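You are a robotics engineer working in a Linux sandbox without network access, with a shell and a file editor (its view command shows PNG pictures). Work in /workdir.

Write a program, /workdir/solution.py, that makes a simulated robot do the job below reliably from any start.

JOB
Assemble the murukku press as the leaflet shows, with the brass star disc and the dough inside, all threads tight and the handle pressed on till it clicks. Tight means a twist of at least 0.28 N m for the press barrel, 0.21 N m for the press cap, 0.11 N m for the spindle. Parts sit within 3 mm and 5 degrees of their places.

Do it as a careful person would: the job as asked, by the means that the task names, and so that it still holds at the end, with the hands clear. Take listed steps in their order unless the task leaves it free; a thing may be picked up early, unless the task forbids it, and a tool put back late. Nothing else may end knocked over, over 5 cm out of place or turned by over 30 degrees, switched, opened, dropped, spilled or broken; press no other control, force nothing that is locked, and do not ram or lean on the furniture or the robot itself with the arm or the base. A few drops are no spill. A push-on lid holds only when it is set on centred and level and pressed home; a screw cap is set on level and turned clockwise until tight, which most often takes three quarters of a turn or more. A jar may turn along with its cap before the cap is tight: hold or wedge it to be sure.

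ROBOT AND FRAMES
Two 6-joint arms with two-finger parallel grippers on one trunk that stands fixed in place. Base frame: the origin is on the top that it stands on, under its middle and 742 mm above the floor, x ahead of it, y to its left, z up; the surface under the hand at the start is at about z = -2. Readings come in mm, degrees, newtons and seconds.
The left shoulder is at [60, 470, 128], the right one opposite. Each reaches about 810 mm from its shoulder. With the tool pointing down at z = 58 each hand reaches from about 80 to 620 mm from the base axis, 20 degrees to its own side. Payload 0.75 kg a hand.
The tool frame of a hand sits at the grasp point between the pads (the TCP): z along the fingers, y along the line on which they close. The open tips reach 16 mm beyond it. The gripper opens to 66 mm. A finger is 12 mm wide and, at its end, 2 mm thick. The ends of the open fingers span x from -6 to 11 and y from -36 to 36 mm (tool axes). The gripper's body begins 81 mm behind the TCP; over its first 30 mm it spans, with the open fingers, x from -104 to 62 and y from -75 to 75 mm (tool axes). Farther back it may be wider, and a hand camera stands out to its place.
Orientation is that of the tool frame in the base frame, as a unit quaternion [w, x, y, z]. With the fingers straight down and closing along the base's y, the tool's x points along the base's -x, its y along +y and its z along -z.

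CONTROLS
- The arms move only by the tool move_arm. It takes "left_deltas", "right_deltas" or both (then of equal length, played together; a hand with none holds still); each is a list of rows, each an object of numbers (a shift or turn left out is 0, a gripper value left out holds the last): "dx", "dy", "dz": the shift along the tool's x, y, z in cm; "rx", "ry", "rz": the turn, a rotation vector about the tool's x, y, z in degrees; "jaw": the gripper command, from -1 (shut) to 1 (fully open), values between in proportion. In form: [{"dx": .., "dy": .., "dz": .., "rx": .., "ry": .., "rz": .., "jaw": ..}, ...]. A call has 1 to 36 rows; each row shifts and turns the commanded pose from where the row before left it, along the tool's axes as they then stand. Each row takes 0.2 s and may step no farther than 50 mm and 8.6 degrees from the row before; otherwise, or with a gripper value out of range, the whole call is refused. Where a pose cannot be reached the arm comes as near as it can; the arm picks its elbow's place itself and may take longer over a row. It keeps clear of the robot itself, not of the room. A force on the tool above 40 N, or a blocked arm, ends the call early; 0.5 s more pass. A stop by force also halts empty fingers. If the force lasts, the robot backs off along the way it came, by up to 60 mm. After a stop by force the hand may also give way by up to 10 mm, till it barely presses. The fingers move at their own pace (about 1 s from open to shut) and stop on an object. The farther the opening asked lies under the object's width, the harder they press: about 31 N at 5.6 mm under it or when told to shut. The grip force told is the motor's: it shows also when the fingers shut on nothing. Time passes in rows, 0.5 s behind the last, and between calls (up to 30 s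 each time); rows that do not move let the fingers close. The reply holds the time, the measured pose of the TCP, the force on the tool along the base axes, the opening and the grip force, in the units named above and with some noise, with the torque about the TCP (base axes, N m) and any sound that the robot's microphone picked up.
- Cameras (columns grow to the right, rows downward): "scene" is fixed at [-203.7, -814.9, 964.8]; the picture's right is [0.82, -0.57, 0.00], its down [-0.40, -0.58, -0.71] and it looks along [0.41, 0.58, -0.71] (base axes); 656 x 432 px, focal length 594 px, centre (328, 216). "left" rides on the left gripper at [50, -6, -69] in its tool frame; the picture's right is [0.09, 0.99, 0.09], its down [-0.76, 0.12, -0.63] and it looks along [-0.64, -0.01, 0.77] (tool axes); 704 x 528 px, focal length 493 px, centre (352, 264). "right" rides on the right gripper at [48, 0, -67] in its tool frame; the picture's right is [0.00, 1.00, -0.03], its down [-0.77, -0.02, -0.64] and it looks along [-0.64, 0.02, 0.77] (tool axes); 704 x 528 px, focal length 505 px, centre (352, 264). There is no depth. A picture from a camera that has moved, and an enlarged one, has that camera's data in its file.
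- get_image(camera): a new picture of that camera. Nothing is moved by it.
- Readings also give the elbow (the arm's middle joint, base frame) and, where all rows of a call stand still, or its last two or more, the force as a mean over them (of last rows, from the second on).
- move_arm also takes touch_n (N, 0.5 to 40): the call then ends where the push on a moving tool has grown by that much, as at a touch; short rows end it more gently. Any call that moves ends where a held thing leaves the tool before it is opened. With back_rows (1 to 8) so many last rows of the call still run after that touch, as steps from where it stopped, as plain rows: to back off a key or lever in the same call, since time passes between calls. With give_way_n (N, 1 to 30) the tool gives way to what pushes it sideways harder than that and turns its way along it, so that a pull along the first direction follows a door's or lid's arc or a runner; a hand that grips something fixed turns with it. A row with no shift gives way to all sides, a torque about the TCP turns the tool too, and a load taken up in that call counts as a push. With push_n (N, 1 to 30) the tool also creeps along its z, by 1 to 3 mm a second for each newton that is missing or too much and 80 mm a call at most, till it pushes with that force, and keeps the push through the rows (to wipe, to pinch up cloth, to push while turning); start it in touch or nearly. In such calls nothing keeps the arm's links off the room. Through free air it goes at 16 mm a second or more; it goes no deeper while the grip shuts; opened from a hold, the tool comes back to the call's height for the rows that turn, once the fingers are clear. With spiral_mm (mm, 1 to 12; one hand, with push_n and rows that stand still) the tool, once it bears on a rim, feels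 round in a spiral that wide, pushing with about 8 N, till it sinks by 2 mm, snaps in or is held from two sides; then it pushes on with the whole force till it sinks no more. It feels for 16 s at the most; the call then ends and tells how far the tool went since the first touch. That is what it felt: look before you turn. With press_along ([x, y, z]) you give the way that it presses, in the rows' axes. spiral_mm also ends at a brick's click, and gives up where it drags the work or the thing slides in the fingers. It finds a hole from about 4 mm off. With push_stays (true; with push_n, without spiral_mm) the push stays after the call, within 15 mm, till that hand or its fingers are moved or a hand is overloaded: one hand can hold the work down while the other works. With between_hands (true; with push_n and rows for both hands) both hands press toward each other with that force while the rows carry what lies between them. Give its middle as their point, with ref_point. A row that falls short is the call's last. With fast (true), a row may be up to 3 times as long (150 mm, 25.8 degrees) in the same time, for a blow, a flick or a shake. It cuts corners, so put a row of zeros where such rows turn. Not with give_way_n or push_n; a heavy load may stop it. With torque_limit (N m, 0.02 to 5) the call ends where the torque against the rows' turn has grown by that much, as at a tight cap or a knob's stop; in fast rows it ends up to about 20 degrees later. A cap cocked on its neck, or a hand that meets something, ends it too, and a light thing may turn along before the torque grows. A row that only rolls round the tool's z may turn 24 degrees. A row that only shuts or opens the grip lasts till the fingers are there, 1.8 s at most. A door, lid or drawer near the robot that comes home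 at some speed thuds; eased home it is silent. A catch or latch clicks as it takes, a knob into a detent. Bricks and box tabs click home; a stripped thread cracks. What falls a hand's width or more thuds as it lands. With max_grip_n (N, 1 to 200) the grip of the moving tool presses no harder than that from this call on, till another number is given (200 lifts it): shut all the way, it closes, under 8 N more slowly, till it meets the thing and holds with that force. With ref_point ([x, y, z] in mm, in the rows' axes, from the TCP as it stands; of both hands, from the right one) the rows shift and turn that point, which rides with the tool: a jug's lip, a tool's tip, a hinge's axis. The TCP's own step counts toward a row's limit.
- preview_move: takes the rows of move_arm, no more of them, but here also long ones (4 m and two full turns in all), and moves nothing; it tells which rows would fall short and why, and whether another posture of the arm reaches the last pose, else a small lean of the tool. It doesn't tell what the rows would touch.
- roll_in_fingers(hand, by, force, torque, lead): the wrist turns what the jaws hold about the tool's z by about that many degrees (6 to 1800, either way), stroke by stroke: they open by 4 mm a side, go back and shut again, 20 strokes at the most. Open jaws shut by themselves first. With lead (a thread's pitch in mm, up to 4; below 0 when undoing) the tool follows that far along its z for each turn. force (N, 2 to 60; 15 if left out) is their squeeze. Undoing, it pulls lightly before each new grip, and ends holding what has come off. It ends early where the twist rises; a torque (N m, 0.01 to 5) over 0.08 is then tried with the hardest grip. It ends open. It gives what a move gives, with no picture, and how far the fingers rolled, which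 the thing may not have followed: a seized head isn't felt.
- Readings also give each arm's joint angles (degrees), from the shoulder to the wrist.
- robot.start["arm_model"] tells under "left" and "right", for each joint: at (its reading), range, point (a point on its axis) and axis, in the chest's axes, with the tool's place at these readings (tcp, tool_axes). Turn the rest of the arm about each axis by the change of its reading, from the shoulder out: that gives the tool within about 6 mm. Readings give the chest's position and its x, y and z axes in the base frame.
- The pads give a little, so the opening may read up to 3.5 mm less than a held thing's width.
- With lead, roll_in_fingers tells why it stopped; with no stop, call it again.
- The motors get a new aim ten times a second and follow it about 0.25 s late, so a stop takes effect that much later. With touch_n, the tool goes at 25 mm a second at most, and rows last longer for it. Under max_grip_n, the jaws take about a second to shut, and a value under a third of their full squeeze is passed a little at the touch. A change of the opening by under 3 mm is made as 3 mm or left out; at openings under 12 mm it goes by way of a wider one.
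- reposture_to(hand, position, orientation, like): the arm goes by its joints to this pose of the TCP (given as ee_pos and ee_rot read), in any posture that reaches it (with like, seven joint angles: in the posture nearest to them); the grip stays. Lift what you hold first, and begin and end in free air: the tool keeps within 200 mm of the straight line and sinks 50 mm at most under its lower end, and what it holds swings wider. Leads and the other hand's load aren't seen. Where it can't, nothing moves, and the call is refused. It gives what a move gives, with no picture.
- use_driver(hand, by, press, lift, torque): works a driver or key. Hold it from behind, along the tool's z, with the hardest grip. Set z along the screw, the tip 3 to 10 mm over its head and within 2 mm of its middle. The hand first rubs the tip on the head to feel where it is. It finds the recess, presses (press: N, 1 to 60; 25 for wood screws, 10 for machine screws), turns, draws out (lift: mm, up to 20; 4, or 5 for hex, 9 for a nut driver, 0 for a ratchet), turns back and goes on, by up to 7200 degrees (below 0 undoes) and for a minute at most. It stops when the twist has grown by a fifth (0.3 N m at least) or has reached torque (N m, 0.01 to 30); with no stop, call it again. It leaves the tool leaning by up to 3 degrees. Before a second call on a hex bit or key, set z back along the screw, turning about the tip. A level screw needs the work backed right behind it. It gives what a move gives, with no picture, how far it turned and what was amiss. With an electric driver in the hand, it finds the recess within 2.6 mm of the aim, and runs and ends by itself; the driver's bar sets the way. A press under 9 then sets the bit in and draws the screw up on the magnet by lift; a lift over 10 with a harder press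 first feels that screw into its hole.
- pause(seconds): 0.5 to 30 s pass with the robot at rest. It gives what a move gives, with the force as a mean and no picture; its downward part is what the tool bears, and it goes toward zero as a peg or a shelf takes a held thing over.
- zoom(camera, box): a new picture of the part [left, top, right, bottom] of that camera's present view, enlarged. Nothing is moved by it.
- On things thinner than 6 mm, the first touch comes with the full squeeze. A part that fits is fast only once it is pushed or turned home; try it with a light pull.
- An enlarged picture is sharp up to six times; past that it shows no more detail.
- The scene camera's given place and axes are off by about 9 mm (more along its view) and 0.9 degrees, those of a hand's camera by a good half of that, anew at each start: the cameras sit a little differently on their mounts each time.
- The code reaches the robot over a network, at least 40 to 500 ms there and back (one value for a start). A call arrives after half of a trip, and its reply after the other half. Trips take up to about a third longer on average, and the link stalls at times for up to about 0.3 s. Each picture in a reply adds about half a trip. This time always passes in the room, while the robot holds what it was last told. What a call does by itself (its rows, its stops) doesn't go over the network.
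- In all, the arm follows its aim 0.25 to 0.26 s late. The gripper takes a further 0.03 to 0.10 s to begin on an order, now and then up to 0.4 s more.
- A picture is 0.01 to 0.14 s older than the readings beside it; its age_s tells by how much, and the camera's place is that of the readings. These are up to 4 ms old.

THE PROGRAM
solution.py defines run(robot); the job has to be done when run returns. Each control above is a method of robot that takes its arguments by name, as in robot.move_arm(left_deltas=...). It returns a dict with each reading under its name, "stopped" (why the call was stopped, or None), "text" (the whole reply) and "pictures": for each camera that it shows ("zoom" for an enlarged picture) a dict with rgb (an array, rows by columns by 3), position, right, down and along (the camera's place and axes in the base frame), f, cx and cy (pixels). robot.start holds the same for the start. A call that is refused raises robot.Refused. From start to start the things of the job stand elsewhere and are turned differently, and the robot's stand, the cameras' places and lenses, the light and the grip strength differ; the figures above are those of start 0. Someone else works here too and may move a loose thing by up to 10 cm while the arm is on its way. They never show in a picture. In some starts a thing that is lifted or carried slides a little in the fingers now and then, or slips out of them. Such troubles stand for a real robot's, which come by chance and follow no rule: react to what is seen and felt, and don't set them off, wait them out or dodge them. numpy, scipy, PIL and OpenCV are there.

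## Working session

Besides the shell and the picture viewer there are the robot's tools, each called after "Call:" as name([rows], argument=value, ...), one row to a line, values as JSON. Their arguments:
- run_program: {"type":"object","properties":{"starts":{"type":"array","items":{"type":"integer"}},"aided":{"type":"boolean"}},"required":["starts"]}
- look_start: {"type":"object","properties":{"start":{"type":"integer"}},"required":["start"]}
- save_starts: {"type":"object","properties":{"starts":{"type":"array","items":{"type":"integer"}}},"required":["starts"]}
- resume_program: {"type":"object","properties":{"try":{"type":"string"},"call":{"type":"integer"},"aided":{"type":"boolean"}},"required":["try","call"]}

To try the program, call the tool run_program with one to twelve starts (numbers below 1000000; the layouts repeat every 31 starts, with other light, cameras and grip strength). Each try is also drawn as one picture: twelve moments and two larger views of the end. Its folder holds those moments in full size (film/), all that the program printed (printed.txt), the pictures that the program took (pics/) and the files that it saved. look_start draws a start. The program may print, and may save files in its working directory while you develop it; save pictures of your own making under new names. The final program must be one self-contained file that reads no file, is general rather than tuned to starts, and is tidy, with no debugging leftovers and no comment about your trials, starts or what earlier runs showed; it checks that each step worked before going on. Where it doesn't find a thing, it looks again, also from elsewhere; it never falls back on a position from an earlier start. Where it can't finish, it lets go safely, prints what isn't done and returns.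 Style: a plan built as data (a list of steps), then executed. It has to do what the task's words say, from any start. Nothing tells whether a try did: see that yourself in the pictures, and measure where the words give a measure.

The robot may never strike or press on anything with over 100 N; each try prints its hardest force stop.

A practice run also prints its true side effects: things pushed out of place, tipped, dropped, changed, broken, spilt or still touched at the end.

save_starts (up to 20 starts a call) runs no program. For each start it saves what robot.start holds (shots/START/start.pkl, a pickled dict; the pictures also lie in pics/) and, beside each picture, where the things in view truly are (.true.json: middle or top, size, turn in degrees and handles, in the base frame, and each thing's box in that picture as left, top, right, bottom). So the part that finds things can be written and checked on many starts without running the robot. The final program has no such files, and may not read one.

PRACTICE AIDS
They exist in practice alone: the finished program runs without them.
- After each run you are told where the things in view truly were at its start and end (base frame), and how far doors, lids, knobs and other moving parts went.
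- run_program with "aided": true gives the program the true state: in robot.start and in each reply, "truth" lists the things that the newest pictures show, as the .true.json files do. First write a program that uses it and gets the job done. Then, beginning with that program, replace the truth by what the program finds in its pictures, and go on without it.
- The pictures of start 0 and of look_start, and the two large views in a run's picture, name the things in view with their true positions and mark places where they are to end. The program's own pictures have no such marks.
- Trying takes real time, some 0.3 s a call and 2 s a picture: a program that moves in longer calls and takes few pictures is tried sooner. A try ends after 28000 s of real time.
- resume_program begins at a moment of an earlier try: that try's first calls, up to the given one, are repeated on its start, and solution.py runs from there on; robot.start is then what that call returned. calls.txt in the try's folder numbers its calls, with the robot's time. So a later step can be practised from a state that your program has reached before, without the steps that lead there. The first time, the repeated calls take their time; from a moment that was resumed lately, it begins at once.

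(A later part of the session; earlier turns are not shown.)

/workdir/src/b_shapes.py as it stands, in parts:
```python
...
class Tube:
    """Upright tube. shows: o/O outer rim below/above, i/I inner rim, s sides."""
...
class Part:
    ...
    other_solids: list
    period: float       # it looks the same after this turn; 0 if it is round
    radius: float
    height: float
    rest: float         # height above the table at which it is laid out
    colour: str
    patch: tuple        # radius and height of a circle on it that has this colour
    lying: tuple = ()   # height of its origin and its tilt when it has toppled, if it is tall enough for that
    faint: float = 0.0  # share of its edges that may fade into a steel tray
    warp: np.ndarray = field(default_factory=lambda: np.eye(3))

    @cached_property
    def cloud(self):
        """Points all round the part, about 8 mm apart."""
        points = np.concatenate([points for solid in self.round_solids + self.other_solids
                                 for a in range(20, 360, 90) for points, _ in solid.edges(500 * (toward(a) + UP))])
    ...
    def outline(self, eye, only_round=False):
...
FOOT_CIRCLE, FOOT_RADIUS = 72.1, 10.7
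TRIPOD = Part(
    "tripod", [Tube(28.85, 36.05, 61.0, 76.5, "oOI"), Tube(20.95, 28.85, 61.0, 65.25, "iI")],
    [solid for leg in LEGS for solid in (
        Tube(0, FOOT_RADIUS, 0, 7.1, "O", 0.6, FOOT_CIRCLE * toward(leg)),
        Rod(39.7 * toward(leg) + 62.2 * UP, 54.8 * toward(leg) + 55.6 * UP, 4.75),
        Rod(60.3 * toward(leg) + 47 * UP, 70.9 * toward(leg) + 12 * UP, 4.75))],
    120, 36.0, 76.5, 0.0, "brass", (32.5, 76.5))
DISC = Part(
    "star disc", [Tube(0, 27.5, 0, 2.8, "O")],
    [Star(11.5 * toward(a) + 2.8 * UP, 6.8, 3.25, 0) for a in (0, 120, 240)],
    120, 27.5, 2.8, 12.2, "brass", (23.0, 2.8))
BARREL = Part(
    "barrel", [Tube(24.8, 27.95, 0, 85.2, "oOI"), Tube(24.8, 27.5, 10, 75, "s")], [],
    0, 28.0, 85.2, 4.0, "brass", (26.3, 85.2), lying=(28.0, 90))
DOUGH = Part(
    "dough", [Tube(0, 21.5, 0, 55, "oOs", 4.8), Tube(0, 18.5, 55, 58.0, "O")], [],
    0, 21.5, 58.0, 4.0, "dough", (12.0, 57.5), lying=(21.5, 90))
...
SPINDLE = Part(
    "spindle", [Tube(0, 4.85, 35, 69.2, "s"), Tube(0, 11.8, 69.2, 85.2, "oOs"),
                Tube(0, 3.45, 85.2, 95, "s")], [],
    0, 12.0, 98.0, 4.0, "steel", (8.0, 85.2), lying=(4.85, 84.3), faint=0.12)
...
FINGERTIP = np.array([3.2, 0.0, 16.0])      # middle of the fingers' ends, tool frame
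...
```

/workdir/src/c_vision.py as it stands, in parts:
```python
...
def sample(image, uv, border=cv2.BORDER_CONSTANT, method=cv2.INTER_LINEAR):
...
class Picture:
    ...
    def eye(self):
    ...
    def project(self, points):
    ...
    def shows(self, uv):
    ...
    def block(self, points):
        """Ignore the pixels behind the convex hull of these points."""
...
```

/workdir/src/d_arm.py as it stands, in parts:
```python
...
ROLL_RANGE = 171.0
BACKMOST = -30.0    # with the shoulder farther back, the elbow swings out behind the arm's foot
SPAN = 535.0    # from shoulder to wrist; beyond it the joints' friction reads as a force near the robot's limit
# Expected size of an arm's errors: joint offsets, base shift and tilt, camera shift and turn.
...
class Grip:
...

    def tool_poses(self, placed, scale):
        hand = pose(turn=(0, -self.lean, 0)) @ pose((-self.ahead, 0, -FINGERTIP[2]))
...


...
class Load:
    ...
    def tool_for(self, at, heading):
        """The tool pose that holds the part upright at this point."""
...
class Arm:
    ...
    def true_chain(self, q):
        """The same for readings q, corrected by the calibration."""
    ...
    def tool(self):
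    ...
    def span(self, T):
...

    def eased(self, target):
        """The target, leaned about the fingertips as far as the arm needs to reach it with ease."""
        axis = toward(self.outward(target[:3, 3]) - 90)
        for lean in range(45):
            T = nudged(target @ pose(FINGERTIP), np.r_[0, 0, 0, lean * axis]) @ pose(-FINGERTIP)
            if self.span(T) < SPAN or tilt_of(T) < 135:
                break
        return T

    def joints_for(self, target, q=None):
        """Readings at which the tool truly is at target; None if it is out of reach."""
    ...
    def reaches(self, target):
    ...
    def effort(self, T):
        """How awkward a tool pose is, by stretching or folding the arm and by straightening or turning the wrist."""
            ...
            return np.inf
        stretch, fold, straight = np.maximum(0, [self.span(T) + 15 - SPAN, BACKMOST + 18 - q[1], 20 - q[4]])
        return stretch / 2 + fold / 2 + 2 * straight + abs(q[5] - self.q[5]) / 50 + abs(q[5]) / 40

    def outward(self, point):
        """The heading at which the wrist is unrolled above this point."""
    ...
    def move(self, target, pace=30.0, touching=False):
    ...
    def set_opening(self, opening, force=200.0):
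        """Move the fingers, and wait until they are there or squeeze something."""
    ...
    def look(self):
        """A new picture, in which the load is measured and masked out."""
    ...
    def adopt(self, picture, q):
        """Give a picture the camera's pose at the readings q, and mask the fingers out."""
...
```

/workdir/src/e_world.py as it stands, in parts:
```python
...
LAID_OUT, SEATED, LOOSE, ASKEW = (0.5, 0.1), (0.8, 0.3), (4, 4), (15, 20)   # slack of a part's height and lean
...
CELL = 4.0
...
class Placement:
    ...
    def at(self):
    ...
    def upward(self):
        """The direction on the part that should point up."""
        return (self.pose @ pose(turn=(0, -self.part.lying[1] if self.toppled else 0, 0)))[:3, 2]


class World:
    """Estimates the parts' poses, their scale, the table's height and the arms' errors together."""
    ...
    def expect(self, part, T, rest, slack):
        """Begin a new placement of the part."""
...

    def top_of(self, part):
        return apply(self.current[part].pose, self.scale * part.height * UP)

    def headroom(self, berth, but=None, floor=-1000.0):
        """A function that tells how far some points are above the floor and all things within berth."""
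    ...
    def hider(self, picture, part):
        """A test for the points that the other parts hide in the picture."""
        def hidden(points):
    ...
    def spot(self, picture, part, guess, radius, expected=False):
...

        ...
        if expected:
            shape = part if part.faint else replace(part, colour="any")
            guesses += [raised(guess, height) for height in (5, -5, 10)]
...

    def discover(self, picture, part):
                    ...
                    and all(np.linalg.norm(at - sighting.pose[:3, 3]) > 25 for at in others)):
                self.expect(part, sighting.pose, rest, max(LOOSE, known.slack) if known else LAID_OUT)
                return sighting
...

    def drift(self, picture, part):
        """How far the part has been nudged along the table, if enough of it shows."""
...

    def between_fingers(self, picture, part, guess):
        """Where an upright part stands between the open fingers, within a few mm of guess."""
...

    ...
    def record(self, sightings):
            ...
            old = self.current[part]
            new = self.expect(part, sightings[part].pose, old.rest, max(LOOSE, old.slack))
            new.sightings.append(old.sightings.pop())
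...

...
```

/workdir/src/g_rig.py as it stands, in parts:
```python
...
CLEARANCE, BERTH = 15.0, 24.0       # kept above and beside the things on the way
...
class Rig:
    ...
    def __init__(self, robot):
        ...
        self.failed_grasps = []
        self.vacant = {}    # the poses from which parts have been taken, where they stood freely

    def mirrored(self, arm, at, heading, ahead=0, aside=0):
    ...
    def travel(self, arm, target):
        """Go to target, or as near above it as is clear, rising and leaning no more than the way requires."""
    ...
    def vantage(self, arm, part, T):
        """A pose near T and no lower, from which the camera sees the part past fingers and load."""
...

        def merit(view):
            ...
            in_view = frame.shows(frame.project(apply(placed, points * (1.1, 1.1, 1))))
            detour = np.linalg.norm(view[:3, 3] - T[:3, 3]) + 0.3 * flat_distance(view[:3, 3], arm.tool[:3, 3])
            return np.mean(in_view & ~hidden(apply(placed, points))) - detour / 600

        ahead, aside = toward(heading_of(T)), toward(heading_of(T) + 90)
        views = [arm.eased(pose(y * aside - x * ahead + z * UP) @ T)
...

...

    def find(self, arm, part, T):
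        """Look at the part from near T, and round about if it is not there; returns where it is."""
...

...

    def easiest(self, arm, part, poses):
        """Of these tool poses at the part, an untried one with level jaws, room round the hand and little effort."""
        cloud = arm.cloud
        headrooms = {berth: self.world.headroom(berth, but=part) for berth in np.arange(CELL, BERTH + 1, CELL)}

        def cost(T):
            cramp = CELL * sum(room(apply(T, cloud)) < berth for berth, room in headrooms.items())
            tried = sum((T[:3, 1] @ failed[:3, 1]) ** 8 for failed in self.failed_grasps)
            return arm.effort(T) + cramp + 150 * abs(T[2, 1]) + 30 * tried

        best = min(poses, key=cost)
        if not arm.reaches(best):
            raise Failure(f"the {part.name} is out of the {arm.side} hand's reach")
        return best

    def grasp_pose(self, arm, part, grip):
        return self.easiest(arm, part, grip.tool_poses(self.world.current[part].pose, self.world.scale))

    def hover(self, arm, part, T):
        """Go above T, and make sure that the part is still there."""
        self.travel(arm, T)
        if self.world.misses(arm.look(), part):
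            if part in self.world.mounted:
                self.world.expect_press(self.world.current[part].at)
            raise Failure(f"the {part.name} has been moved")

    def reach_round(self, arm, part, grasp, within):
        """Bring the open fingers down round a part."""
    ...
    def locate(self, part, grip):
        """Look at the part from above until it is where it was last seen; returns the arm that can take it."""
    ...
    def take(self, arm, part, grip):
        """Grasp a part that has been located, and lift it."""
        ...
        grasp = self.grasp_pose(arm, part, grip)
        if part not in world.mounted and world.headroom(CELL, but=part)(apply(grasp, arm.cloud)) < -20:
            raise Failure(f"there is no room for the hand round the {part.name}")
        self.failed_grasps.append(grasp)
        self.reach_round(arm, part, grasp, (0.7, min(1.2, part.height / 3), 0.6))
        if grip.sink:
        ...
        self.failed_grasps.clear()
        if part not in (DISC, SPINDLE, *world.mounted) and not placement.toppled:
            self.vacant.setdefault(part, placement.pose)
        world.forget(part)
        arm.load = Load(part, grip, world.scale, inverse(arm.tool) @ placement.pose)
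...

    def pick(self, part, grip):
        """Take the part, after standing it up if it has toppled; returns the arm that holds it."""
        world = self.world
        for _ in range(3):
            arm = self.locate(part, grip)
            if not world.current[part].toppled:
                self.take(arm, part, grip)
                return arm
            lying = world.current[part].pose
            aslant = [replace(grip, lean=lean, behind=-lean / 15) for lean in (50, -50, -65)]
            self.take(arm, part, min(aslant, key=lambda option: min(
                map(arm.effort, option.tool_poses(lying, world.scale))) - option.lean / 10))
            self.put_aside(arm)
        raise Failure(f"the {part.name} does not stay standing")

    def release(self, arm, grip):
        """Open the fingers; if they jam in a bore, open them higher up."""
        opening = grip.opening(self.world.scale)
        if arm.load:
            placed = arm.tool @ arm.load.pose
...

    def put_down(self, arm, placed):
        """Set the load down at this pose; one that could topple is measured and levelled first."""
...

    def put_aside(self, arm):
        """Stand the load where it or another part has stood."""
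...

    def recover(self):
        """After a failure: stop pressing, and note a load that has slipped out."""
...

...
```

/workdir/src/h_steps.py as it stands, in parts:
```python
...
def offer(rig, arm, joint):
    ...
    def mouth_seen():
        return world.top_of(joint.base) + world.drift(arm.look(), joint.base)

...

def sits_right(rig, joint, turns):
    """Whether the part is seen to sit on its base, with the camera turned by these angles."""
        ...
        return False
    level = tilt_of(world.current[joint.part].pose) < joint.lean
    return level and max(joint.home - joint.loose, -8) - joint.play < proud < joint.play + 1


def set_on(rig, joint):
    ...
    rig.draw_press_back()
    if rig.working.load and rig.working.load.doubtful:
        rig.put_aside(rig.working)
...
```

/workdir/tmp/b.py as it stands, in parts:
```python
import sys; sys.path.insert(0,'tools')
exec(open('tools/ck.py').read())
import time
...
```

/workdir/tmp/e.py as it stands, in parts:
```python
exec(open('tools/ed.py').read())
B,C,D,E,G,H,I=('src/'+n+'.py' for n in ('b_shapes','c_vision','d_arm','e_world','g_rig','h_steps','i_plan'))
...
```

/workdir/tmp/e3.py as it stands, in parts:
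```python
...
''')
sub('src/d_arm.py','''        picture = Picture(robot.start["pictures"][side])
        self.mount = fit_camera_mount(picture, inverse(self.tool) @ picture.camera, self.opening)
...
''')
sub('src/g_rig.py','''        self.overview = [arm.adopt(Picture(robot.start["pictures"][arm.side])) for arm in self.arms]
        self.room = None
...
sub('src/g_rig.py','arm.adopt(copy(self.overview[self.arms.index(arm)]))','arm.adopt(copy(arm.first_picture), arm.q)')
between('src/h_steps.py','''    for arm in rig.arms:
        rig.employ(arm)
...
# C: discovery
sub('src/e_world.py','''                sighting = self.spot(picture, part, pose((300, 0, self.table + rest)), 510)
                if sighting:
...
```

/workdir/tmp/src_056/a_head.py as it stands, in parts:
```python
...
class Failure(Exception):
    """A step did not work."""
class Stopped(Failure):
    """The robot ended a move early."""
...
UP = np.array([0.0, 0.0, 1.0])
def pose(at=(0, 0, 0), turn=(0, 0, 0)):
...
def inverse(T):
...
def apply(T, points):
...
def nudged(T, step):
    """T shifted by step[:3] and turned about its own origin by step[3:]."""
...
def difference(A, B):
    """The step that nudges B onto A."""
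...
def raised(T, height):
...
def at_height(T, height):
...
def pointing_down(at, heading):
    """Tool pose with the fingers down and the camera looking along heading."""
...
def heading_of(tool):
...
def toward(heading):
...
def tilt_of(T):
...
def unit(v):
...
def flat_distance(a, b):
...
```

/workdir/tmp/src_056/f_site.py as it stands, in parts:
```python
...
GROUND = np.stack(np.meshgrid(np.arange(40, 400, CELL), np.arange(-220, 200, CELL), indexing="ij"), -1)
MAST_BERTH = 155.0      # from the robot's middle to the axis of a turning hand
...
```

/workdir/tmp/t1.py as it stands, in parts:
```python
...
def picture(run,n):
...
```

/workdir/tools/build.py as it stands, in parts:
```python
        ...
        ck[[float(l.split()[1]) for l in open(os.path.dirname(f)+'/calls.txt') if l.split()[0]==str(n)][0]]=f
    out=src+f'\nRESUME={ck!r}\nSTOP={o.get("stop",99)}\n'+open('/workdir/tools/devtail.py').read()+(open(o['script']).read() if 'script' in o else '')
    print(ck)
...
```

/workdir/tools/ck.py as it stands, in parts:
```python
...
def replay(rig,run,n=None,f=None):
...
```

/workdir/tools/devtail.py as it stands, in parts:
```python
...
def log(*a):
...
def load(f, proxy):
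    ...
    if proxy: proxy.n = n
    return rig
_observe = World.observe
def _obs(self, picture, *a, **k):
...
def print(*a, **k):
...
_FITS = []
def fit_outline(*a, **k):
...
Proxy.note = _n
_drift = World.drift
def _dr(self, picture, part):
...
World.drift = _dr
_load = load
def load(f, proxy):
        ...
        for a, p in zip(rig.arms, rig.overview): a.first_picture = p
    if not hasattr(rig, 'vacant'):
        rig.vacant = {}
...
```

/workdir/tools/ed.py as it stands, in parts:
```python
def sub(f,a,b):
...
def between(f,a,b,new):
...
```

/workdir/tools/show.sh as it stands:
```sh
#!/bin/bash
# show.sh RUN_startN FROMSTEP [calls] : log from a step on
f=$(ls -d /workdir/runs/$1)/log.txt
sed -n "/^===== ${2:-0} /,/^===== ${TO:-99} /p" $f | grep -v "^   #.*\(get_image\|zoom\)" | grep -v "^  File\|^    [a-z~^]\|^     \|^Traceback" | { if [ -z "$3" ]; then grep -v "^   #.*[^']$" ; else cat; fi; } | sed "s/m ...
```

```bash
cd /workdir && rm -rf tmp/src_057 && cp -r src tmp/src_057 && python - <<'E'
exec(open('tools/ed.py').read())
# shapes
sub('src/b_shapes.py','[Tube(28.85, 36.05, 61.0, 76.5, "oOI"), Tube(20.95, 28.85, 61.0, 65.25, "iI")]','[Tube(28.9, 36.0, 60.7, 76.5, "oOI"), Tube(20.95, 28.9, 60.7, 65.4, "iI")]')
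sub('src/b_shapes.py','120, 36.0, 76.5, 0.0, "brass", (32.5, 76.5))','120, 36.0, 76.5, 0.0, "brass", (32.5, 76.5), faint=0.1)')
sub('src/b_shapes.py','# share of its edges that may fade into a steel tray','# share of its edges that may show double, or fade into a steel tray')
# arm
sub('src/d_arm.py','''BACKMOST = -30.0    # with the shoulder farther back, the elbow swings out behind the arm's foot
SPAN = 535.0    # from''','''ELBOW_ROOM = 85.0   # how far the elbow may swing out behind the shoulder, where a wall may be
SPAN = 535.0        # from''')
sub('src/d_arm.py','''    def tool_poses(self, placed, scale):''','''    def aslant(self, lean):
        """A grip that can hold the part both standing and lying."""
        return replace(self, lean=lean, behind=-lean / 15)

    def tool_poses(self, placed, scale):''')
sub('src/d_arm.py','''    def eased(self, target):
        """The target, leaned about the fingertips as far as the arm needs to reach it with ease."""
        axis = toward(self.outward(target[:3, 3]) - 90)
''','''    def elbow_out(self, T):
        """How far the elbow stands behind the shoulder at this tool pose."""
        (upper, fore), span = np.linalg.norm(self.hinges[[1, 4]] - self.hinges[2], axis=1), self.span(T)
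        spread = np.arccos(min(1, (upper ** 2 + span ** 2 - fore ** 2) / (2 * upper * span)))
        return upper * np.sin(spread - np.arccos((apply(T, self.wrist) - self.shoulder)[2] / span))

    def eased(self, target):
        """The target, leaned about the fingertips as far as the arm needs to be neither stretched nor folded."""
        axis = toward(self.outward(target[:3, 3]) + (90 if self.span(target) < SPAN else -90))
''')
sub('src/d_arm.py','''            if self.span(T) < SPAN or tilt_of(T) < 135:''','''            if self.span(T) < SPAN and self.elbow_out(T) < ELBOW_ROOM or tilt_of(T) < min(135, tilt_of(target) - 0.5):''')
sub('src/d_arm.py','''        stretch, fold, straight = np.maximum(0, [self.span(T) + 15 - SPAN, BACKMOST + 18 - q[1], 20 - q[4]])
        return stretch / 2 + fold / 2 + 2 * straight + abs(q[5] - self.q[5]) / 50 + abs(q[5]) / 40''','''        excess = [self.span(T) + 15 - SPAN, self.elbow_out(T), self.elbow_out(T) + 15 - ELBOW_ROOM, 20 - q[4]]
        return np.maximum(0, excess) @ (0.5, 0.1, 1, 2) + abs(q[5] - self.q[5]) / 50 + abs(q[5]) / 40''')
# world
sub('src/e_world.py','''        """The direction on the part that should point up."""
        return (self.pose @ pose(turn=(0, -self.part.lying[1] if self.toppled else 0, 0)))[:3, 2]''','''        """The direction on the part that should point up."""
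        axis = self.pose[:3, 2]
        return apply(pose(turn=self.part.lying[1] * unit(np.cross(axis, UP))), axis) if self.toppled else axis''')
sub('src/e_world.py','shape = part if part.faint else replace(part, colour="any")','shape = part if part.colour == "steel" else replace(part, colour="any")')
sub('src/e_world.py','self.expect(part, sighting.pose, rest, max(LOOSE, known.slack) if known else LAID_OUT)','self.expect(part, sighting.pose, rest, self.slack_once_moved(part))')
sub('src/e_world.py','new = self.expect(part, sightings[part].pose, old.rest, max(LOOSE, old.slack))','new = self.expect(part, sightings[part].pose, old.rest, self.slack_once_moved(part))')
sub('src/e_world.py','''    def top_of(self, part):''','''    def slack_once_moved(self, part):
        if part not in self.current:
            return LAID_OUT
        return max(self.current[part].slack, SEATED if part in self.mounted else LOOSE)

    def top_of(self, part):''')
between('src/e_world.py','    def drift(self, picture, part):','    def between_fingers','''    def track(self, picture, part, top):
        """Where the part's top has been nudged to from where it last was, if enough of the part shows."""
        placed = pose(top - self.top_of(part)) @ self.current[part].pose
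        fit = fit_outline(picture, lambda eye: part.outline(eye, True), placed, self.scale,
                          (2, 2, 0.1, 0.05, 0.05, 0.05), (12, 8, 5, 3, 2.5), self.hider(picture, part))
        plain = fit is not None and len(fit.points) > 30 and fit.quality > 0.7 - part.faint / 2
        return top + (fit.pose - placed)[:3, 3] * (1, 1, 0) if plain else top

''')
sub('src/h_steps.py','return world.top_of(joint.base) + world.drift(arm.look(), joint.base)','return world.track(arm.look(), joint.base, mouth)')
# rig
between('src/g_rig.py','''        ahead, aside = toward(heading_of(T)), toward(heading_of(T) + 90)''','    def find(self','''        best = -np.inf, T
        for turn in (0, 35, -35):
            turned = nudged(T, (0, 0, 0, 0, 0, turn))
            ahead, aside = toward(heading_of(turned)), toward(heading_of(turned) + 90)
            for x, y, z in product(range(-20, 81, 20), range(-125, 126, 25), (0, 35, 70)):
                view = arm.eased(pose(y * aside - x * ahead + z * UP) @ turned)
                if (score := merit(view)) > best[0] and self.may_go(arm, view):
                    best = score, view
            if best[0] > 0.45:
                break
        return best[1]

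    @staticmethod
    def may_go(arm, T):
        return flat_distance(T[:3, 3], (0, 0)) > MAST_BERTH - 10 and arm.reaches(T)

''')
between('src/g_rig.py','    def easiest(self','    def hover(self','''    def easiest(self, arm, part, poses):
        """Of these tool poses at the part, an untried one with level jaws, room round the hand and little effort."""
        world, cloud = self.world, arm.cloud
        headrooms = {berth: world.headroom(berth, but=part) for berth in np.arange(CELL, BERTH + 1, CELL)}
        clearance = world.headroom(CELL, but=part, floor=world.table)

        def overlap(T):
            return 0 if part in world.mounted else max(0, -clearance(apply(T, cloud)))

        def cost(T):
            cramp = CELL * sum(room(apply(T, cloud)) < berth for berth, room in headrooms.items())
            tried = sum((T[:3, 0] @ failed[:3, 0]) ** 8 for failed in self.failed_grasps)
            return arm.effort(T) + cramp + 3 * overlap(T) + 150 * abs(T[2, 1]) - 8 * T[2, 0] + 30 * tried

        best = min(poses, key=cost)
        if not arm.reaches(best):
            raise Failure(f"the {part.name} is out of the {arm.side} hand's reach")
        if overlap(best) > 20:
            raise Failure(f"there is no room for the hand round the {part.name}")
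        return best

    def grasp_pose(self, arm, part, grip):
        placement, scale = self.world.current[part], self.world.scale
        grips = map(grip.aslant, (50, -50, -65)) if placement.toppled else [grip]
        return self.easiest(arm, part, [T for option in grips for T in option.tool_poses(placement.pose, scale)])

''')
sub('src/g_rig.py','''        if part not in world.mounted and world.headroom(CELL, but=part)(apply(grasp, arm.cloud)) < -20:
            raise Failure(f"there is no room for the hand round the {part.name}")
''','')
between('src/g_rig.py','    def pick(self','    def release(self','''    def pick(self, part, grip):
        """Take the part, after standing it up if it has toppled; returns the arm that holds it."""
        for _ in range(3):
            arm = self.locate(part, grip)
            toppled = self.world.current[part].toppled
            self.take(arm, part, grip)
            if not toppled:
                return arm
            self.put_aside(arm)
        raise Failure(f"the {part.name} does not stay standing")

    def turn_over(self, part, grip):
        """Lay the part down, and take its foot for its top from then on."""
        world = self.world
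        radius, height = world.scale * part.lying[0], world.scale * part.height
        self.put_aside(self.pick(part, grip.aslant(45)), pose((-height / 2, 0, radius), (0, part.lying[1], 0)))
        world.current[part].pose = world.current[part].pose @ pose(height * UP, (180, 0, 0))

''')
between('src/g_rig.py','    def put_aside(self','    def recover(self','''    def put_aside(self, arm, stance=np.eye(4)):
        """Put the load where it or another part has stood."""
        load = arm.load
        if load.part.lying or load.part not in self.vacant:
            poses = [pose(place[:3, 3], (0, 0, heading)) @ stance @ load.tool_for((0, 0, 0), 0)
                     for place in self.vacant.values() for heading in range(0, 360, 15)]
        else:
            poses = [self.vacant[load.part] @ inverse(load.pose)]
        self.put_down(arm, self.easiest(arm, load.part, poses) @ load.pose)

''')
sub('src/h_steps.py','''def sits_right(rig, joint, turns):''','''def upside_down(world, joint):
    """The barrel's ends look alike, but the wrong one sinks into the ring past the thread."""
    halfway = world.table + world.scale * (0.4 * joint.loose + 0.6 * joint.home)
    return joint.part is BARREL and BARREL in world.mounted and 0 < halfway - world.current[BARREL].at[2] < 8


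def sits_right(rig, joint, turns):''')
sub('src/h_steps.py','''    level = tilt_of(world.current[joint.part].pose) < joint.lean
    return level and''','''    upright = tilt_of(world.current[joint.part].pose) < joint.lean and not upside_down(world, joint)
    return upright and''')
sub('src/h_steps.py','''    if rig.working.load and rig.working.load.doubtful:''','''    if upside_down(world, joint):
        rig.turn_over(part, grip)
    if rig.working.load and rig.working.load.doubtful:''')
between('tools/devtail.py','_drift = World.drift','_load = load','''_drift = World.track
def _dr(self, picture, part, top):
    _FITS.clear(); r = _drift(self, picture, part, top); L = picture.arm.load
    log('  DRIFT', (r - self.top_of(part))[:2], _FITS, 'offset', apply(picture.arm.tool, L.foot) - r); return r
World.track = _dr
''')
E
sed -n 1,125p src/a_head.py | grep -n "def \|class "; sed -n '/^def nudged/,/^def /p;/^def heading_of/,/^def /p;/^def pointing_down/,/^def /p' src/a_head.py; cat tools/lib.py
```

```text
19:class Failure(Exception):
23:class Stopped(Failure):
27:class Missing(Failure):
37:def pose(at=(0, 0, 0), turn=(0, 0, 0)):
44:def pose_from_axes(at, axes):
51:def inverse(T):
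55:def apply(T, points):
59:def nudged(T, step):
66:def difference(A, B):
72:def raised(T, height):
76:def at_height(T, height):
80:def spun(degrees):
84:def pointing_down(at, heading):
89:def bearing(vector):
93:def heading_of(tool):
97:def toward(heading):
101:def wrapped(angle, period=360):
105:def tilt_of(T):
109:def unit(v):
113:def flat_distance(a, b):
117:def hinge_steps(axes, points, origin):
122:def slide_steps(axes):
def nudged(T, step):
    """T shifted by step[:3] and turned about its own origin by step[3:]."""
    out = pose(turn=step[3:]) @ T
    out[:3, 3] = T[:3, 3] + step[:3]
    return out


def difference(A, B):
def pointing_down(at, heading):
    """Tool pose with the fingers down and the camera looking along heading."""
    return pose(at, (0, 0, heading)) @ pose(turn=(0, 180, 0))


def bearing(vector):
def heading_of(tool):
    return bearing(-tool[:3, 0])


def toward(heading):
import os
os.environ['OMP_NUM_THREADS']='1';os.environ['OPENBLAS_NUM_THREADS']='1'
import sys,glob,pickle,time,json
sys.path.insert(0,'/workdir/tools')
from montage import montage
for _f in sorted(glob.glob('/workdir/src/[a-j]_*.py')): exec(compile(open(_f).read(),_f,'exec'))
exec(open('/workdir/tools/common.py').read())
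```

```bash
cd /workdir && python - <<'E'
exec(open('tools/ed.py').read())
sub('src/g_rig.py','''        def overlap(T):
            return 0 if part in world.mounted else max(0, -clearance(apply(T, cloud)))

        def cost(T):
''','''        def cost(T):
            overlap = 0 if part in world.mounted else max(0, -clearance(apply(T, cloud)))
''')
sub('src/g_rig.py','3 * overlap(T)','3 * overlap')
sub('src/g_rig.py','''        if overlap(best) > 20:
            raise Failure(f"there is no room for the hand round the {part.name}")
''','')
sub('src/g_rig.py','''        self.failed_grasps.append(grasp)
''','''        if part not in world.mounted and world.headroom(CELL, but=part)(apply(grasp, arm.cloud)) < -20:
            raise Failure(f"there is no room for the hand round the {part.name}")
        self.failed_grasps.append(grasp)
''')
sub('src/g_rig.py','''        if part not in (DISC, SPINDLE, *world.mounted) and not placement.toppled:
            self.vacant.setdefault(part, placement.pose)
''','')
sub('src/g_rig.py','''        self.vacant = {}    # the poses from which parts have been taken, where they stood freely
''','')
between('src/g_rig.py','    def put_aside(self','    def recover(self','''    def put_aside(self, arm, stance=np.eye(4)):
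        """Put the load on a bare part of the table."""
        load, place = arm.load, spare_place(self.world, self.room, arm)
        poses = [pose(place, (0, 0, heading)) @ stance @ load.tool_for((0, 0, 0), 0) for heading in range(0, 360, 15)]
        self.put_down(arm, self.easiest(arm, load.part, poses) @ load.pose)

''')
open('src/f_site.py','a').write('''

def spare_place(world, room, arm):
    """A bare place on the table, clear of the mast and of all parts, and near the arm."""
    def distance(point):
        return np.linalg.norm(GROUND - point[:2], axis=-1)

    margins = [distance(other.at) - FOOT_CIRCLE - FOOT_RADIUS for other in world.current.values()]
    margin = np.min(margins + [room, distance(np.zeros(2)) - MAST_BERTH], axis=0)
    merit = margin.clip(None, 60) - distance(arm.shoulder) / 10
    return np.r_[GROUND.reshape(-1, 2)[merit.argmax()], world.table]
''')
between('tools/devtail.py',"    if not hasattr(rig, 'vacant'):","    return rig\n_bf","")
E
cat > tmp/a.py <<'E'
import sys; sys.path.insert(0,'tools')
exec(open('tools/ck.py').read())
for f in sorted(glob.glob('runs/05[17]*/ck_*_s2.pkl')):
    rig=load(f[5:]); w=rig.world; o=[]
    for a in rig.arms:
        p=spare_place(w,rig.room,a); r=sample(rig.room,((p[:2]-GROUND[0,0])[::-1]/CELL)[None])[0]
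        o.append('%s room %.0f press %.0f sh %.0f near %.0f'%(p[:2],r,flat_distance(p,rig.site),flat_distance(p,a.shoulder),min(flat_distance(p,x.at) for x in w.current.values())))
    print(f[5:16],*o)
rig=load('057_start53/ck_0263*'); arm=rig.left
p=replay(rig,'057_start53',269)
for z in (110,130,150,163,170):
    T=at_height(arm.tool,z); q=arm.joints_for(T); E=arm.eased(T); print(z,q[1],flat_distance(arm.true_chain(q)[2][2],arm.shoulder),arm.elbow_out(T),tilt_of(T),tilt_of(E),arm.joints_for(E)[1])
E
python tmp/a.py
```

```text
051_start39 [ 92. 196.] room 186 press 273 sh 276 near 270 [  60. -220.] room 108 press 182 sh 250 near 153
051_start40 [ 72. 196.] room 56 press 286 sh 274 near 269 [  60. -220.] room 200 press 175 sh 250 near 169
051_start41 [ 92. 196.] room 156 press 280 sh 276 near 277 [  60. -220.] room 120 press 175 sh 250 near 157
051_start42 [ 92. 196.] room 144 press 285 sh 276 near 284 [  60. -220.] room 144 press 160 sh 250 near 164
051_start43 [ 92. 196.] room 283 press 276 sh 276 near 272 [  60. -220.] room 72 press 163 sh 250 near 166
051_start44 [ 48. 196.] room 48 press 294 sh 274 near 245 [  60. -220.] room 144 press 175 sh 250 near 173
051_start45 [112. 196.] room 61 press 275 sh 279 near 268 [  72. -220.] room 61 press 165 sh 250 near 165
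051_start46 [ 92. 196.] room 112 press 275 sh 276 near 275 [  60. -220.] room 248 press 186 sh 250 near 184
051_start47 [ 88. 196.] room 60 press 279 sh 275 near 276 [  60. -220.] room 128 press 171 sh 250 near 172
051_start48 [ 64. 196.] room 52 press 286 sh 274 near 257 [  60. -220.] room 100 press 171 sh 250 near 153
051_start49 [208.  64.] room 91 press 148 sh 432 near 144 [  60. -220.] room 212 press 175 sh 250 near 174
051_start50 [ 68. 196.] room 56 press 282 sh 274 near 229 [  60. -220.] room 320 press 186 sh 250 near 182
057_start53 [ 56. 196.] room 48 press 294 sh 274 near 239 [  60. -220.] room 192 press 160 sh 250 near 155
057_start57 [ 80. 196.] room 56 press 278 sh 275 near 248 [  60. -220.] room 208 press 186 sh 250 near 184
057_start60 [ 92. 196.] room 147 press 285 sh 276 near 286 [  60. -220.] room 212 press 160 sh 250 near 158
057_start61 [216.  56.] room 60 press 157 sh 442 near 146 [  60. -220.] room 92 press 160 sh 250 near 154
057_start63 [ 72. 196.] room 56 press 289 sh 274 near 266 [  60. -220.] room 200 press 160 sh 250 near 158
057_start64 [ 92. 196.] room 76 press 280 sh 276 near 277 [  60. -220.] room 207 press 175 sh 250 near 175
057_start65 [ 92. 196.] room 100 press 280 sh 276 near 279 [  60. -220.] room 152 press 175 sh 250 near 175
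057_start66 [ 92. 196.] room 178 press 277 sh 276 near 273 [  60. -220.] room 120 press 167 sh 250 near 166
057_start67 [ 92. 196.] room 50 press 279 sh 276 near 248 [  60. -220.] room 96 press 171 sh 250 near 167
057_start68 [392. 192.] room 84 press 360 sh 433 near 144 [  60. -220.] room 75 press 171 sh 250 near 170
057_start69 [ 92. 196.] room 83 press 279 sh 276 near 277 [292. -96.] room 65 press 141 sh 440 near 143
057_start70 [ 92. 196.] room 190 press 273 sh 276 near 271 [  60. -220.] room 84 press 182 sh 250 near 153
110 -30.270217915762878 100.45508798593583 100.28876786185495 152.0131794741351 157.00299088458365 -27.176785292200893
130 -32.30423472685897 110.65335144824012 110.54040312509224 152.0131794741351 159.99459560007162 -27.05266930953884
150 -33.86088255745707 118.36514643120307 118.29315806996597 152.0131794741351 161.98752000350038 -27.07045517599622
163 -34.64181418894416 122.20157260793242 122.15137929953538 152.0131794741351 162.9833824730395 -27.067581443496483
170 -34.99275412937428 123.91829685246311 123.87840330266953 152.0131794741351 163.97874560749804 -26.675798823200328/workdir/tmp/a.py:7: DeprecationWarning: Conversion of an array with ndim > 0 to a scalar is deprecated, and will error in future. Ensure you extract a single element from your array before performing this operation. (Deprecated NumPy 1.25.)
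  o.append('%s room %.0f press %.0f sh %.0f near %.0f'%(p[:2],r,flat_distance(p,rig.site),flat_distance(p,a.shoulder),min(flat_distance(p,x.at) for x in w.current.values())))
```

```bash
cd /workdir && python - <<'E'
exec(open('tools/ed.py').read())
between('src/f_site.py','def spare_place',None,'''def spare_place(world, room, arm):
    """A bare place on the table, clear of the robot and of all parts, that the arm reaches with ease."""
    def distance(point):
        return np.linalg.norm(GROUND - point[:2], axis=-1)

    margins = [distance(other.at) - FOOT_CIRCLE - FOOT_RADIUS for other in world.current.values()]
    margin = np.min(margins + [room, GROUND[..., 0] + 60 - MAST_BERTH], axis=0)
    merit = margin.clip(None, 60) - abs(distance(arm.shoulder) - 0.7 * SPAN) / 10
    return np.r_[GROUND.reshape(-1, 2)[merit.argmax()], world.table]
''')
s=open('tmp/a.py').read()
s=s[:s.index("rig=load('057_start53/ck_0263*')")].replace("[None])[0]","[None]).item()").replace("05[17]","057")
s+='''
for f in ['057_start53/ck_0154*','051_start42/ck_0108*','051_start41/ck_0113*','051_start47/ck_0105*']:
    rig=load(f); w=rig.world; arm=rig.left; top=w.top_of(TRIPOD)+15*UP; T=arm.load.tool_for(top,arm.outward(top))
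    for q in (arm.q.copy(),arm.joints_for(pointing_down((300,200,150),-40))):
        arm.q=q; t=time.time(); V=rig.vantage(arm,TRIPOD,T)
        frame=arm.adopt(copy(arm.first_picture),arm.q); frame.block(apply(arm.tool, arm.load.cloud)); frame.camera=V@arm.camera_mount
        P=w.current[TRIPOD].pose; pts=apply(P,TRIPOD.outline(apply(inverse(P),frame.eye)/w.scale,True)[0]*w.scale)
        print(f,difference(V,T),'vis %.2f'%np.mean(frame.shows(frame.project(pts))&~w.hider(frame,TRIPOD)(pts)),'unhidden %.2f'%np.mean(~w.hider(frame,TRIPOD)(pts)),'%.1fs'%(time.time()-t))
'''
open('tmp/a.py','w').write(s)
E
python tmp/a.py
```

```text
057_start53 [228.  28.] room 60 press 140 sh 473 near 143 [ 272. -160.] room 94 press 149 sh 376 near 145
057_start57 [324.  72.] room 61 press 210 sh 478 near 155 [ 280. -160.] room 255 press 145 sh 380 near 143
057_start60 [156. 108.] room 82 press 192 sh 375 near 193 [ 276. -164.] room 131 press 154 sh 375 near 153
057_start61 [196.  52.] room 60 press 146 sh 439 near 146 [ 276. -132.] room 68 press 140 sh 401 near 143
057_start63 [252.  20.] room 60 press 150 sh 489 near 151 [ 272. -160.] room 87 press 149 sh 376 near 146
057_start64 [156. 108.] room 70 press 184 sh 375 near 184 [ 288. -144.] room 72 press 145 sh 398 near 143
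057_start65 [156. 108.] room 90 press 184 sh 375 near 183 [308. -72.] room 68 press 148 sh 469 near 144
057_start66 [276. 164.] room 269 press 274 sh 374 near 174 [300. -60.] room 60 press 157 sh 475 near 143
057_start67 [156.  72.] room 62 press 148 sh 410 near 151 [296. -92.] room 60 press 145 sh 446 near 143
057_start68 [392. 192.] room 84 press 360 sh 433 near 144 [ 284. -132.] room 64 press 143 sh 405 near 144
057_start69 [156. 108.] room 108 press 184 sh 375 near 183 [292. -96.] room 65 press 141 sh 440 near 143
057_start70 [264. 156.] room 242 press 247 sh 375 near 247 [308. -88.] room 62 press 149 sh 455 near 144
057_start53/ck_0154* [62.61 90.03  0.    0.    0.    0.  ] vis 0.18 unhidden 0.66 2.3s
057_start53/ck_0154* [ 49.74 129.42  35.     0.    -0.    35.  ] vis 0.22 unhidden 0.65 2.3s
051_start42/ck_0108* [-0.14  0.83 -0.14 -2.96 -0.48 -0.  ] vis 0.00 unhidden 0.58 2.3s
051_start42/ck_0108* [ -5.16  46.89   0.    -0.    -0.   -35.  ] vis 0.06 unhidden 0.60 2.2s
051_start41/ck_0113* [87.71 76.85 35.    0.    0.    0.  ] vis 0.26 unhidden 0.64 2.2s
051_start41/ck_0113* [ 27.77 113.26  35.    -0.     0.    35.  ] vis 0.26 unhidden 0.64 2.2s
051_start47/ck_0105* [110.02  99.6   35.     0.     0.     0.  ] vis 0.57 unhidden 0.66 2.2s
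051_start47/ck_0105* [110.02  99.6   35.     0.     0.     0.  ] vis 0.57 unhidden 0.66 2.2s
```

```bash
cd /workdir && cat > tmp/b.py <<'E'
import sys; sys.path.insert(0,'tools')
exec(open('tools/ck.py').read())
ims=[]
for f in ['057_start53/ck_0154*','051_start42/ck_0108*','051_start41/ck_0113*','051_start47/ck_0105*']:
    rig=load(f); w=rig.world; arm=rig.left; top=w.top_of(TRIPOD)+15*UP; T=arm.load.tool_for(top,arm.outward(top))
    frame=arm.adopt(copy(arm.first_picture),arm.q); frame.block(apply(arm.tool, arm.load.cloud)); P=w.current[TRIPOD].pose
    im=rig.missed[0].rgb.copy(); im[frame.blocked>0]//=2; im[...,2][frame.blocked>0]+=80; ims.append(cv2.resize(im,None,fx=.6,fy=.6))
    R=[]
    for turn,x,y,z in product((0,),range(-80,141,20),range(-175,176,25),(0,35,70)):
        t=nudged(T,(0,0,0,0,0,turn)); V=arm.eased(pose(y*toward(heading_of(t)+90)-x*toward(heading_of(t))+z*UP)@t); frame.camera=V@arm.camera_mount
        pts=apply(P,TRIPOD.outline(apply(inverse(P),frame.eye)/w.scale,True)[0]*w.scale); h=~w.hider(frame,TRIPOD)(pts)
        R.append((round(np.mean(frame.shows(frame.project(pts))&h)/h.mean(),2),turn,x,y,z,round(180-tilt_of(V)),flat_distance(V[:3,3],(0,0))>145))
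    print(f,w.scale,rig.site); print([r[:-1] for r in sorted(R)[::-1] if r[-1]][:7]); print([r[:-1] for r in sorted(R)[::-1] if not r[-1]][:3])
cv2.imwrite('tmp/m.png',np.vstack([np.hstack(ims[:2]),np.hstack(ims[2:])])[...,::-1])
E
python tmp/b.py | sed 's/np.float64//g'
```

```text
057_start53/ck_0154* 1.0575963902552956 [144.   -84.    -1.62]
[((0.54), 0, 140, 150, 70, 20), ((0.49), 0, 120, 175, 70, 20), ((0.48), 0, 100, 150, 70, 20), ((0.46), 0, 120, 150, 70, 20), ((0.44), 0, 140, 175, 70, 20), ((0.43), 0, 120, 125, 35, 20), ((0.39), 0, 140, 125, 70, 20)]
[((1.0), 0, 100, -125, 70, 20), ((0.92), 0, 120, -150, 70, 20), ((0.86), 0, 120, -125, 70, 20)]
051_start42/ck_0108* 1.0777088844385077 [144.   -84.    -6.19]
[((0.29), 0, 100, 150, 70, 19), ((0.28), 0, 140, 125, 70, 19), ((0.26), 0, 120, 100, 35, 19), ((0.22), 0, 120, 175, 70, 19), ((0.21), 0, 140, 100, 70, 19), ((0.21), 0, 80, 125, 70, 19), ((0.21), 0, 60, 125, 35, 19)]
[((0.97), 0, 100, -150, 70, 19), ((0.83), 0, 120, -175, 70, 19), ((0.82), 0, 80, -125, 35, 19)]
051_start41/ck_0113* 0.9494299083655474 [160.   -76.    -0.29]
[((0.59), 0, 100, 125, 70, 19), ((0.56), 0, 120, 125, 70, 19), ((0.51), 0, 100, 100, 70, 19), ((0.5), 0, 140, 125, 70, 19), ((0.5), 0, 120, 100, 70, 19), ((0.46), 0, 120, 150, 70, 19), ((0.45), 0, 100, 100, 35, 19)]
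[((0.94), 0, 120, -150, 70, 19), ((0.94), 0, 120, -175, 70, 19), ((0.94), 0, 100, -125, 70, 19)]
051_start47/ck_0105* 1.0362032090229791 [152.   -76.    -3.43]
[((1.0), 0, 120, 150, 70, 21), ((0.94), 0, 100, 125, 70, 21), ((0.88), 0, 140, 175, 70, 21), ((0.88), 0, 80, 125, 35, 21), ((0.86), 0, 100, 150, 70, 21), ((0.85), 0, 120, 125, 70, 21), ((0.85), 0, 100, 125, 35, 21)]
[((1.0), 0, 140, -175, 70, 21), ((1.0), 0, 120, -125, 70, 21), ((1.0), 0, 120, -150, 70, 21)]
```

View /workdir/tmp/m.png

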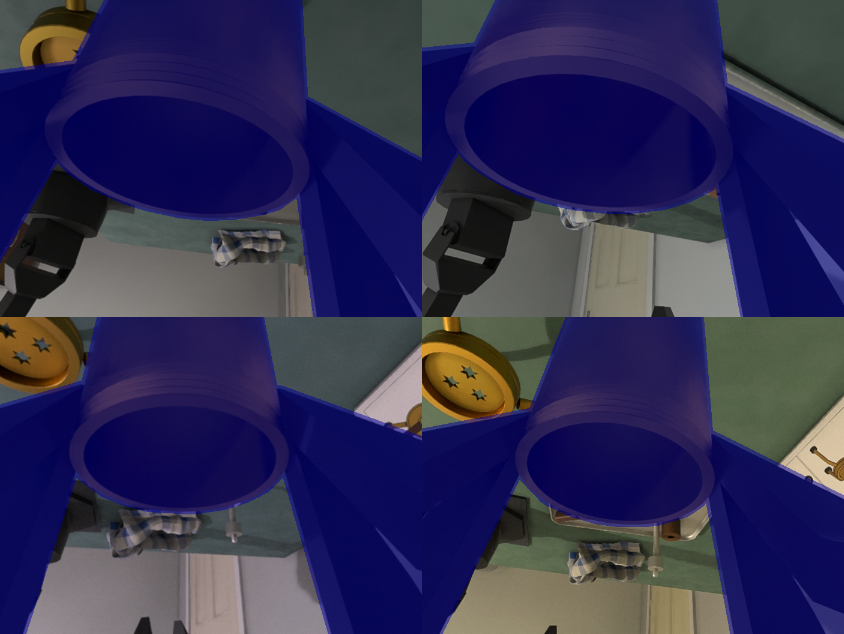

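```bash
cd /workdir && python - <<'E'
exec(open('tools/ed.py').read())
sub('src/g_rig.py','for turn in (0, 35, -35):','for turn in (0, -65, 65):')
sub('src/g_rig.py','product(range(-20, 81, 20), range(-125, 126, 25), (0, 35, 70))','product(range(-20, 121, 20), range(-150, 151, 25), (0, 35, 70))')
sub('src/g_rig.py','if best[0] > 0.45:','if best[0] > 0.5 or not arm.load:')
sub('src/g_rig.py','''            return np.mean(in_view & ~hidden(apply(placed, points))) - detour / 600''','''            return np.mean(in_view & exposed) / max(0.6, exposed.mean()) - detour / 600''')
sub('src/g_rig.py','''            detour = np.linalg''','''            exposed = ~hidden(apply(placed, points))
            detour = np.linalg''')
s=open('tmp/a.py').read()
open('tmp/a.py','w').write(s[:s.index('for f in sorted')]+s[s.index("for f in ['057"):])
E
python tmp/a.py; for s in 63 64 65 66 67 68 69 70; do echo $s $(ls runs/057_start$s | grep "ck_.*_s\(2\|4\|8\)\.pkl"); done
```

```text
057_start53/ck_0154* [ 14.85 159.39  70.     0.     0.   -65.  ] vis 0.65 unhidden 0.65 2.7s
057_start53/ck_0154* [ 14.85 159.39  70.     0.     0.   -65.  ] vis 0.65 unhidden 0.65 2.7s
051_start42/ck_0108* [ -1.83 180.27  70.    -0.    -0.   -65.  ] vis 0.62 unhidden 0.65 4.1s
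051_start42/ck_0108* [ -1.83 180.27  70.    -0.    -0.   -65.  ] vis 0.62 unhidden 0.65 4.1s
051_start41/ck_0113* [ 11.39 191.76  70.    -0.    -0.   -65.  ] vis 0.65 unhidden 0.67 2.6s
051_start41/ck_0113* [ 11.39 191.76  70.    -0.    -0.   -65.  ] vis 0.65 unhidden 0.67 2.7s
051_start47/ck_0105* [128.05 143.19  70.     0.     0.     0.  ] vis 0.67 unhidden 0.67 1.2s
051_start47/ck_0105* [128.05 143.19  70.     0.     0.     0.  ] vis 0.67 unhidden 0.67 1.3s
63 ck_0094_s2.pkl ck_0220_s4.pkl ck_0405_s8.pkl
64 ck_0095_s2.pkl ck_0222_s4.pkl ck_0385_s8.pkl
65 ck_0107_s2.pkl ck_0215_s4.pkl ck_0375_s8.pkl
66 ck_0092_s2.pkl ck_0206_s4.pkl ck_0369_s8.pkl
67 ck_0092_s2.pkl ck_0211_s4.pkl ck_0389_s8.pkl
68 ck_0101_s2.pkl ck_0255_s4.pkl ck_0437_s8.pkl
69 ck_0091_s2.pkl ck_0196_s4.pkl ck_0357_s8.pkl
70 ck_0103_s2.pkl ck_0228_s4.pkl ck_0390_s8.pkl
```

```bash
cd /workdir && TO=10 W=150 tools/show.sh 057_start63 9 | head -30; cat > dev/drop.py <<'E'

import random as _rd
_offer = offer
_DROPPED = set()
def offer(rig, arm, joint):
    part = joint.part
    if part in (BARREL, DOUGH, SPINDLE) and part not in _DROPPED:
        _DROPPED.add(part); _rd.seed(int(1e5 * rig.world.scale) + len(_DROPPED))
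        at = arm.tool[:3, 3]; share = _rd.uniform(0.0, 0.5)
        T = pose((rig.site - at) * (share, share, 0)) @ arm.tool
        if part is SPINDLE: T = raised(T, 20)
        rig.travel(arm, T)
        T = nudged(arm.tool @ pose(FINGERTIP), np.r_[0, 0, 8, _rd.choice((-1, -1, 0.7)) * 36 * toward(heading_of(T) - 90 + _rd.uniform(-60, 60))]) @ pose(-FINGERTIP)
        arm.move(T)
        log('SABOTAGE', part.name, share, arm.tool[:3, 3])
        arm.set_opening(66); arm.robot.pause(seconds=1); arm.set_opening(0)
        raise Stopped('sabotage')
    return _offer(rig, arm, joint)
E
python tools/build.py dev script=dev/drop.py
```

```text
===== 9 set the spindle into the cap
 seen spindle:0.85/1.0 | cost 201.0 s 1.062 table -2.2 new [] .4s
 settled 2 calls, miss [0.95 -.97 -.1 -.06 -.11 -.26]
 settled 0 calls, miss [0.02 -.59 .54 .02 .03 -.07]
!! set the spindle into the cap: stopped in row 5 (right hand): the held thing left the tool; the commanded pose is now the measured one
 MOVED spindle [420.0, -353.0, 56.0] [420.0, -353.0, 53.0] 0
 seen spindle:0.87/1.0 | cost 202.3 s 1.062 table -2.2 new [] .4s
 settled 1 calls, miss [-.18 .27 .11 .14 -.6 .19]
 settled 1 calls, miss [0.71 -.03 .16 -.01 -.11 .04]
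 LOAD spindle foot [0.75 .1 90.97] lean [0.31 -.17] moved [-.34 -.03 -.09] q .92 .92 2 vs truth (([2.96, 1.17, 1.79]), 1)
 seen cap:0.88/1.0 | cost 207.3 s 1.062 table -2.2 new [] .6s
 LOAD spindle foot [0.46 .12 91.76] lean [0.16 -.17] moved [-.29 .02 .79] q .82 .87 11 vs truth (([1.56, .34, .64]), 1)
 settled 2 calls, miss [0.01 -.72 5.58 -.18 -.1 -.29]
 LOAD spindle foot [0.96 .07 90.44] lean [0.34 -.14] moved [0.5 -.05 -1.32] q .82 .87 4 vs truth (([2.43, 1.17, 1.46]), 0)
 DRIFT [-.19 .55] [0.91] offset [0.46 -.85 6.9 ]
 settled 5 calls, miss [-.02 -.71 6.85 -.18 -.01 .16]
 LOAD spindle foot [0.81 .05 90.92] lean [0.26 -.05] moved [-.15 -.03 .49] q .82 .83 253 vs truth (([1.82, 1. , 1.93]), 0)
 DRIFT [-.13 .58] [0.93] offset [-.18 -.85 6.36]
 DIP 10.1 [0.93 1.13 -8.11]
 TURNIN 310 [0.1 .1 -5.3]
 LOAD spindle foot [1.99 .86 91.04] lean [-.43 -.45] moved [1.18 .81 .12] q .84 .87 253 vs truth (([2.26, 1.21, 2.36]), 0)
 DRIFT [-.02 2.32] [0.83] offset [0.04 -1.68 -7.19]
 seen spindle:0.80/1.0 | cost 208.7 s 1.062 table -2.2 new [] 1.5s
 seen spindle:0.86/1.0 | cost 210.8 s 1.062 table -2.2 new [] .5s
 INSPECT spindle proud -4.57 tilt .2 [144.66 -91.34 174.36] moved [-.47 -.55] vs truth (([1.6 , -.16, 2.36]), 0) tripod yaw -122.0
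== checkpoint s9 450 real 1342 s
===== 10 screw the spindle tight
{}
```

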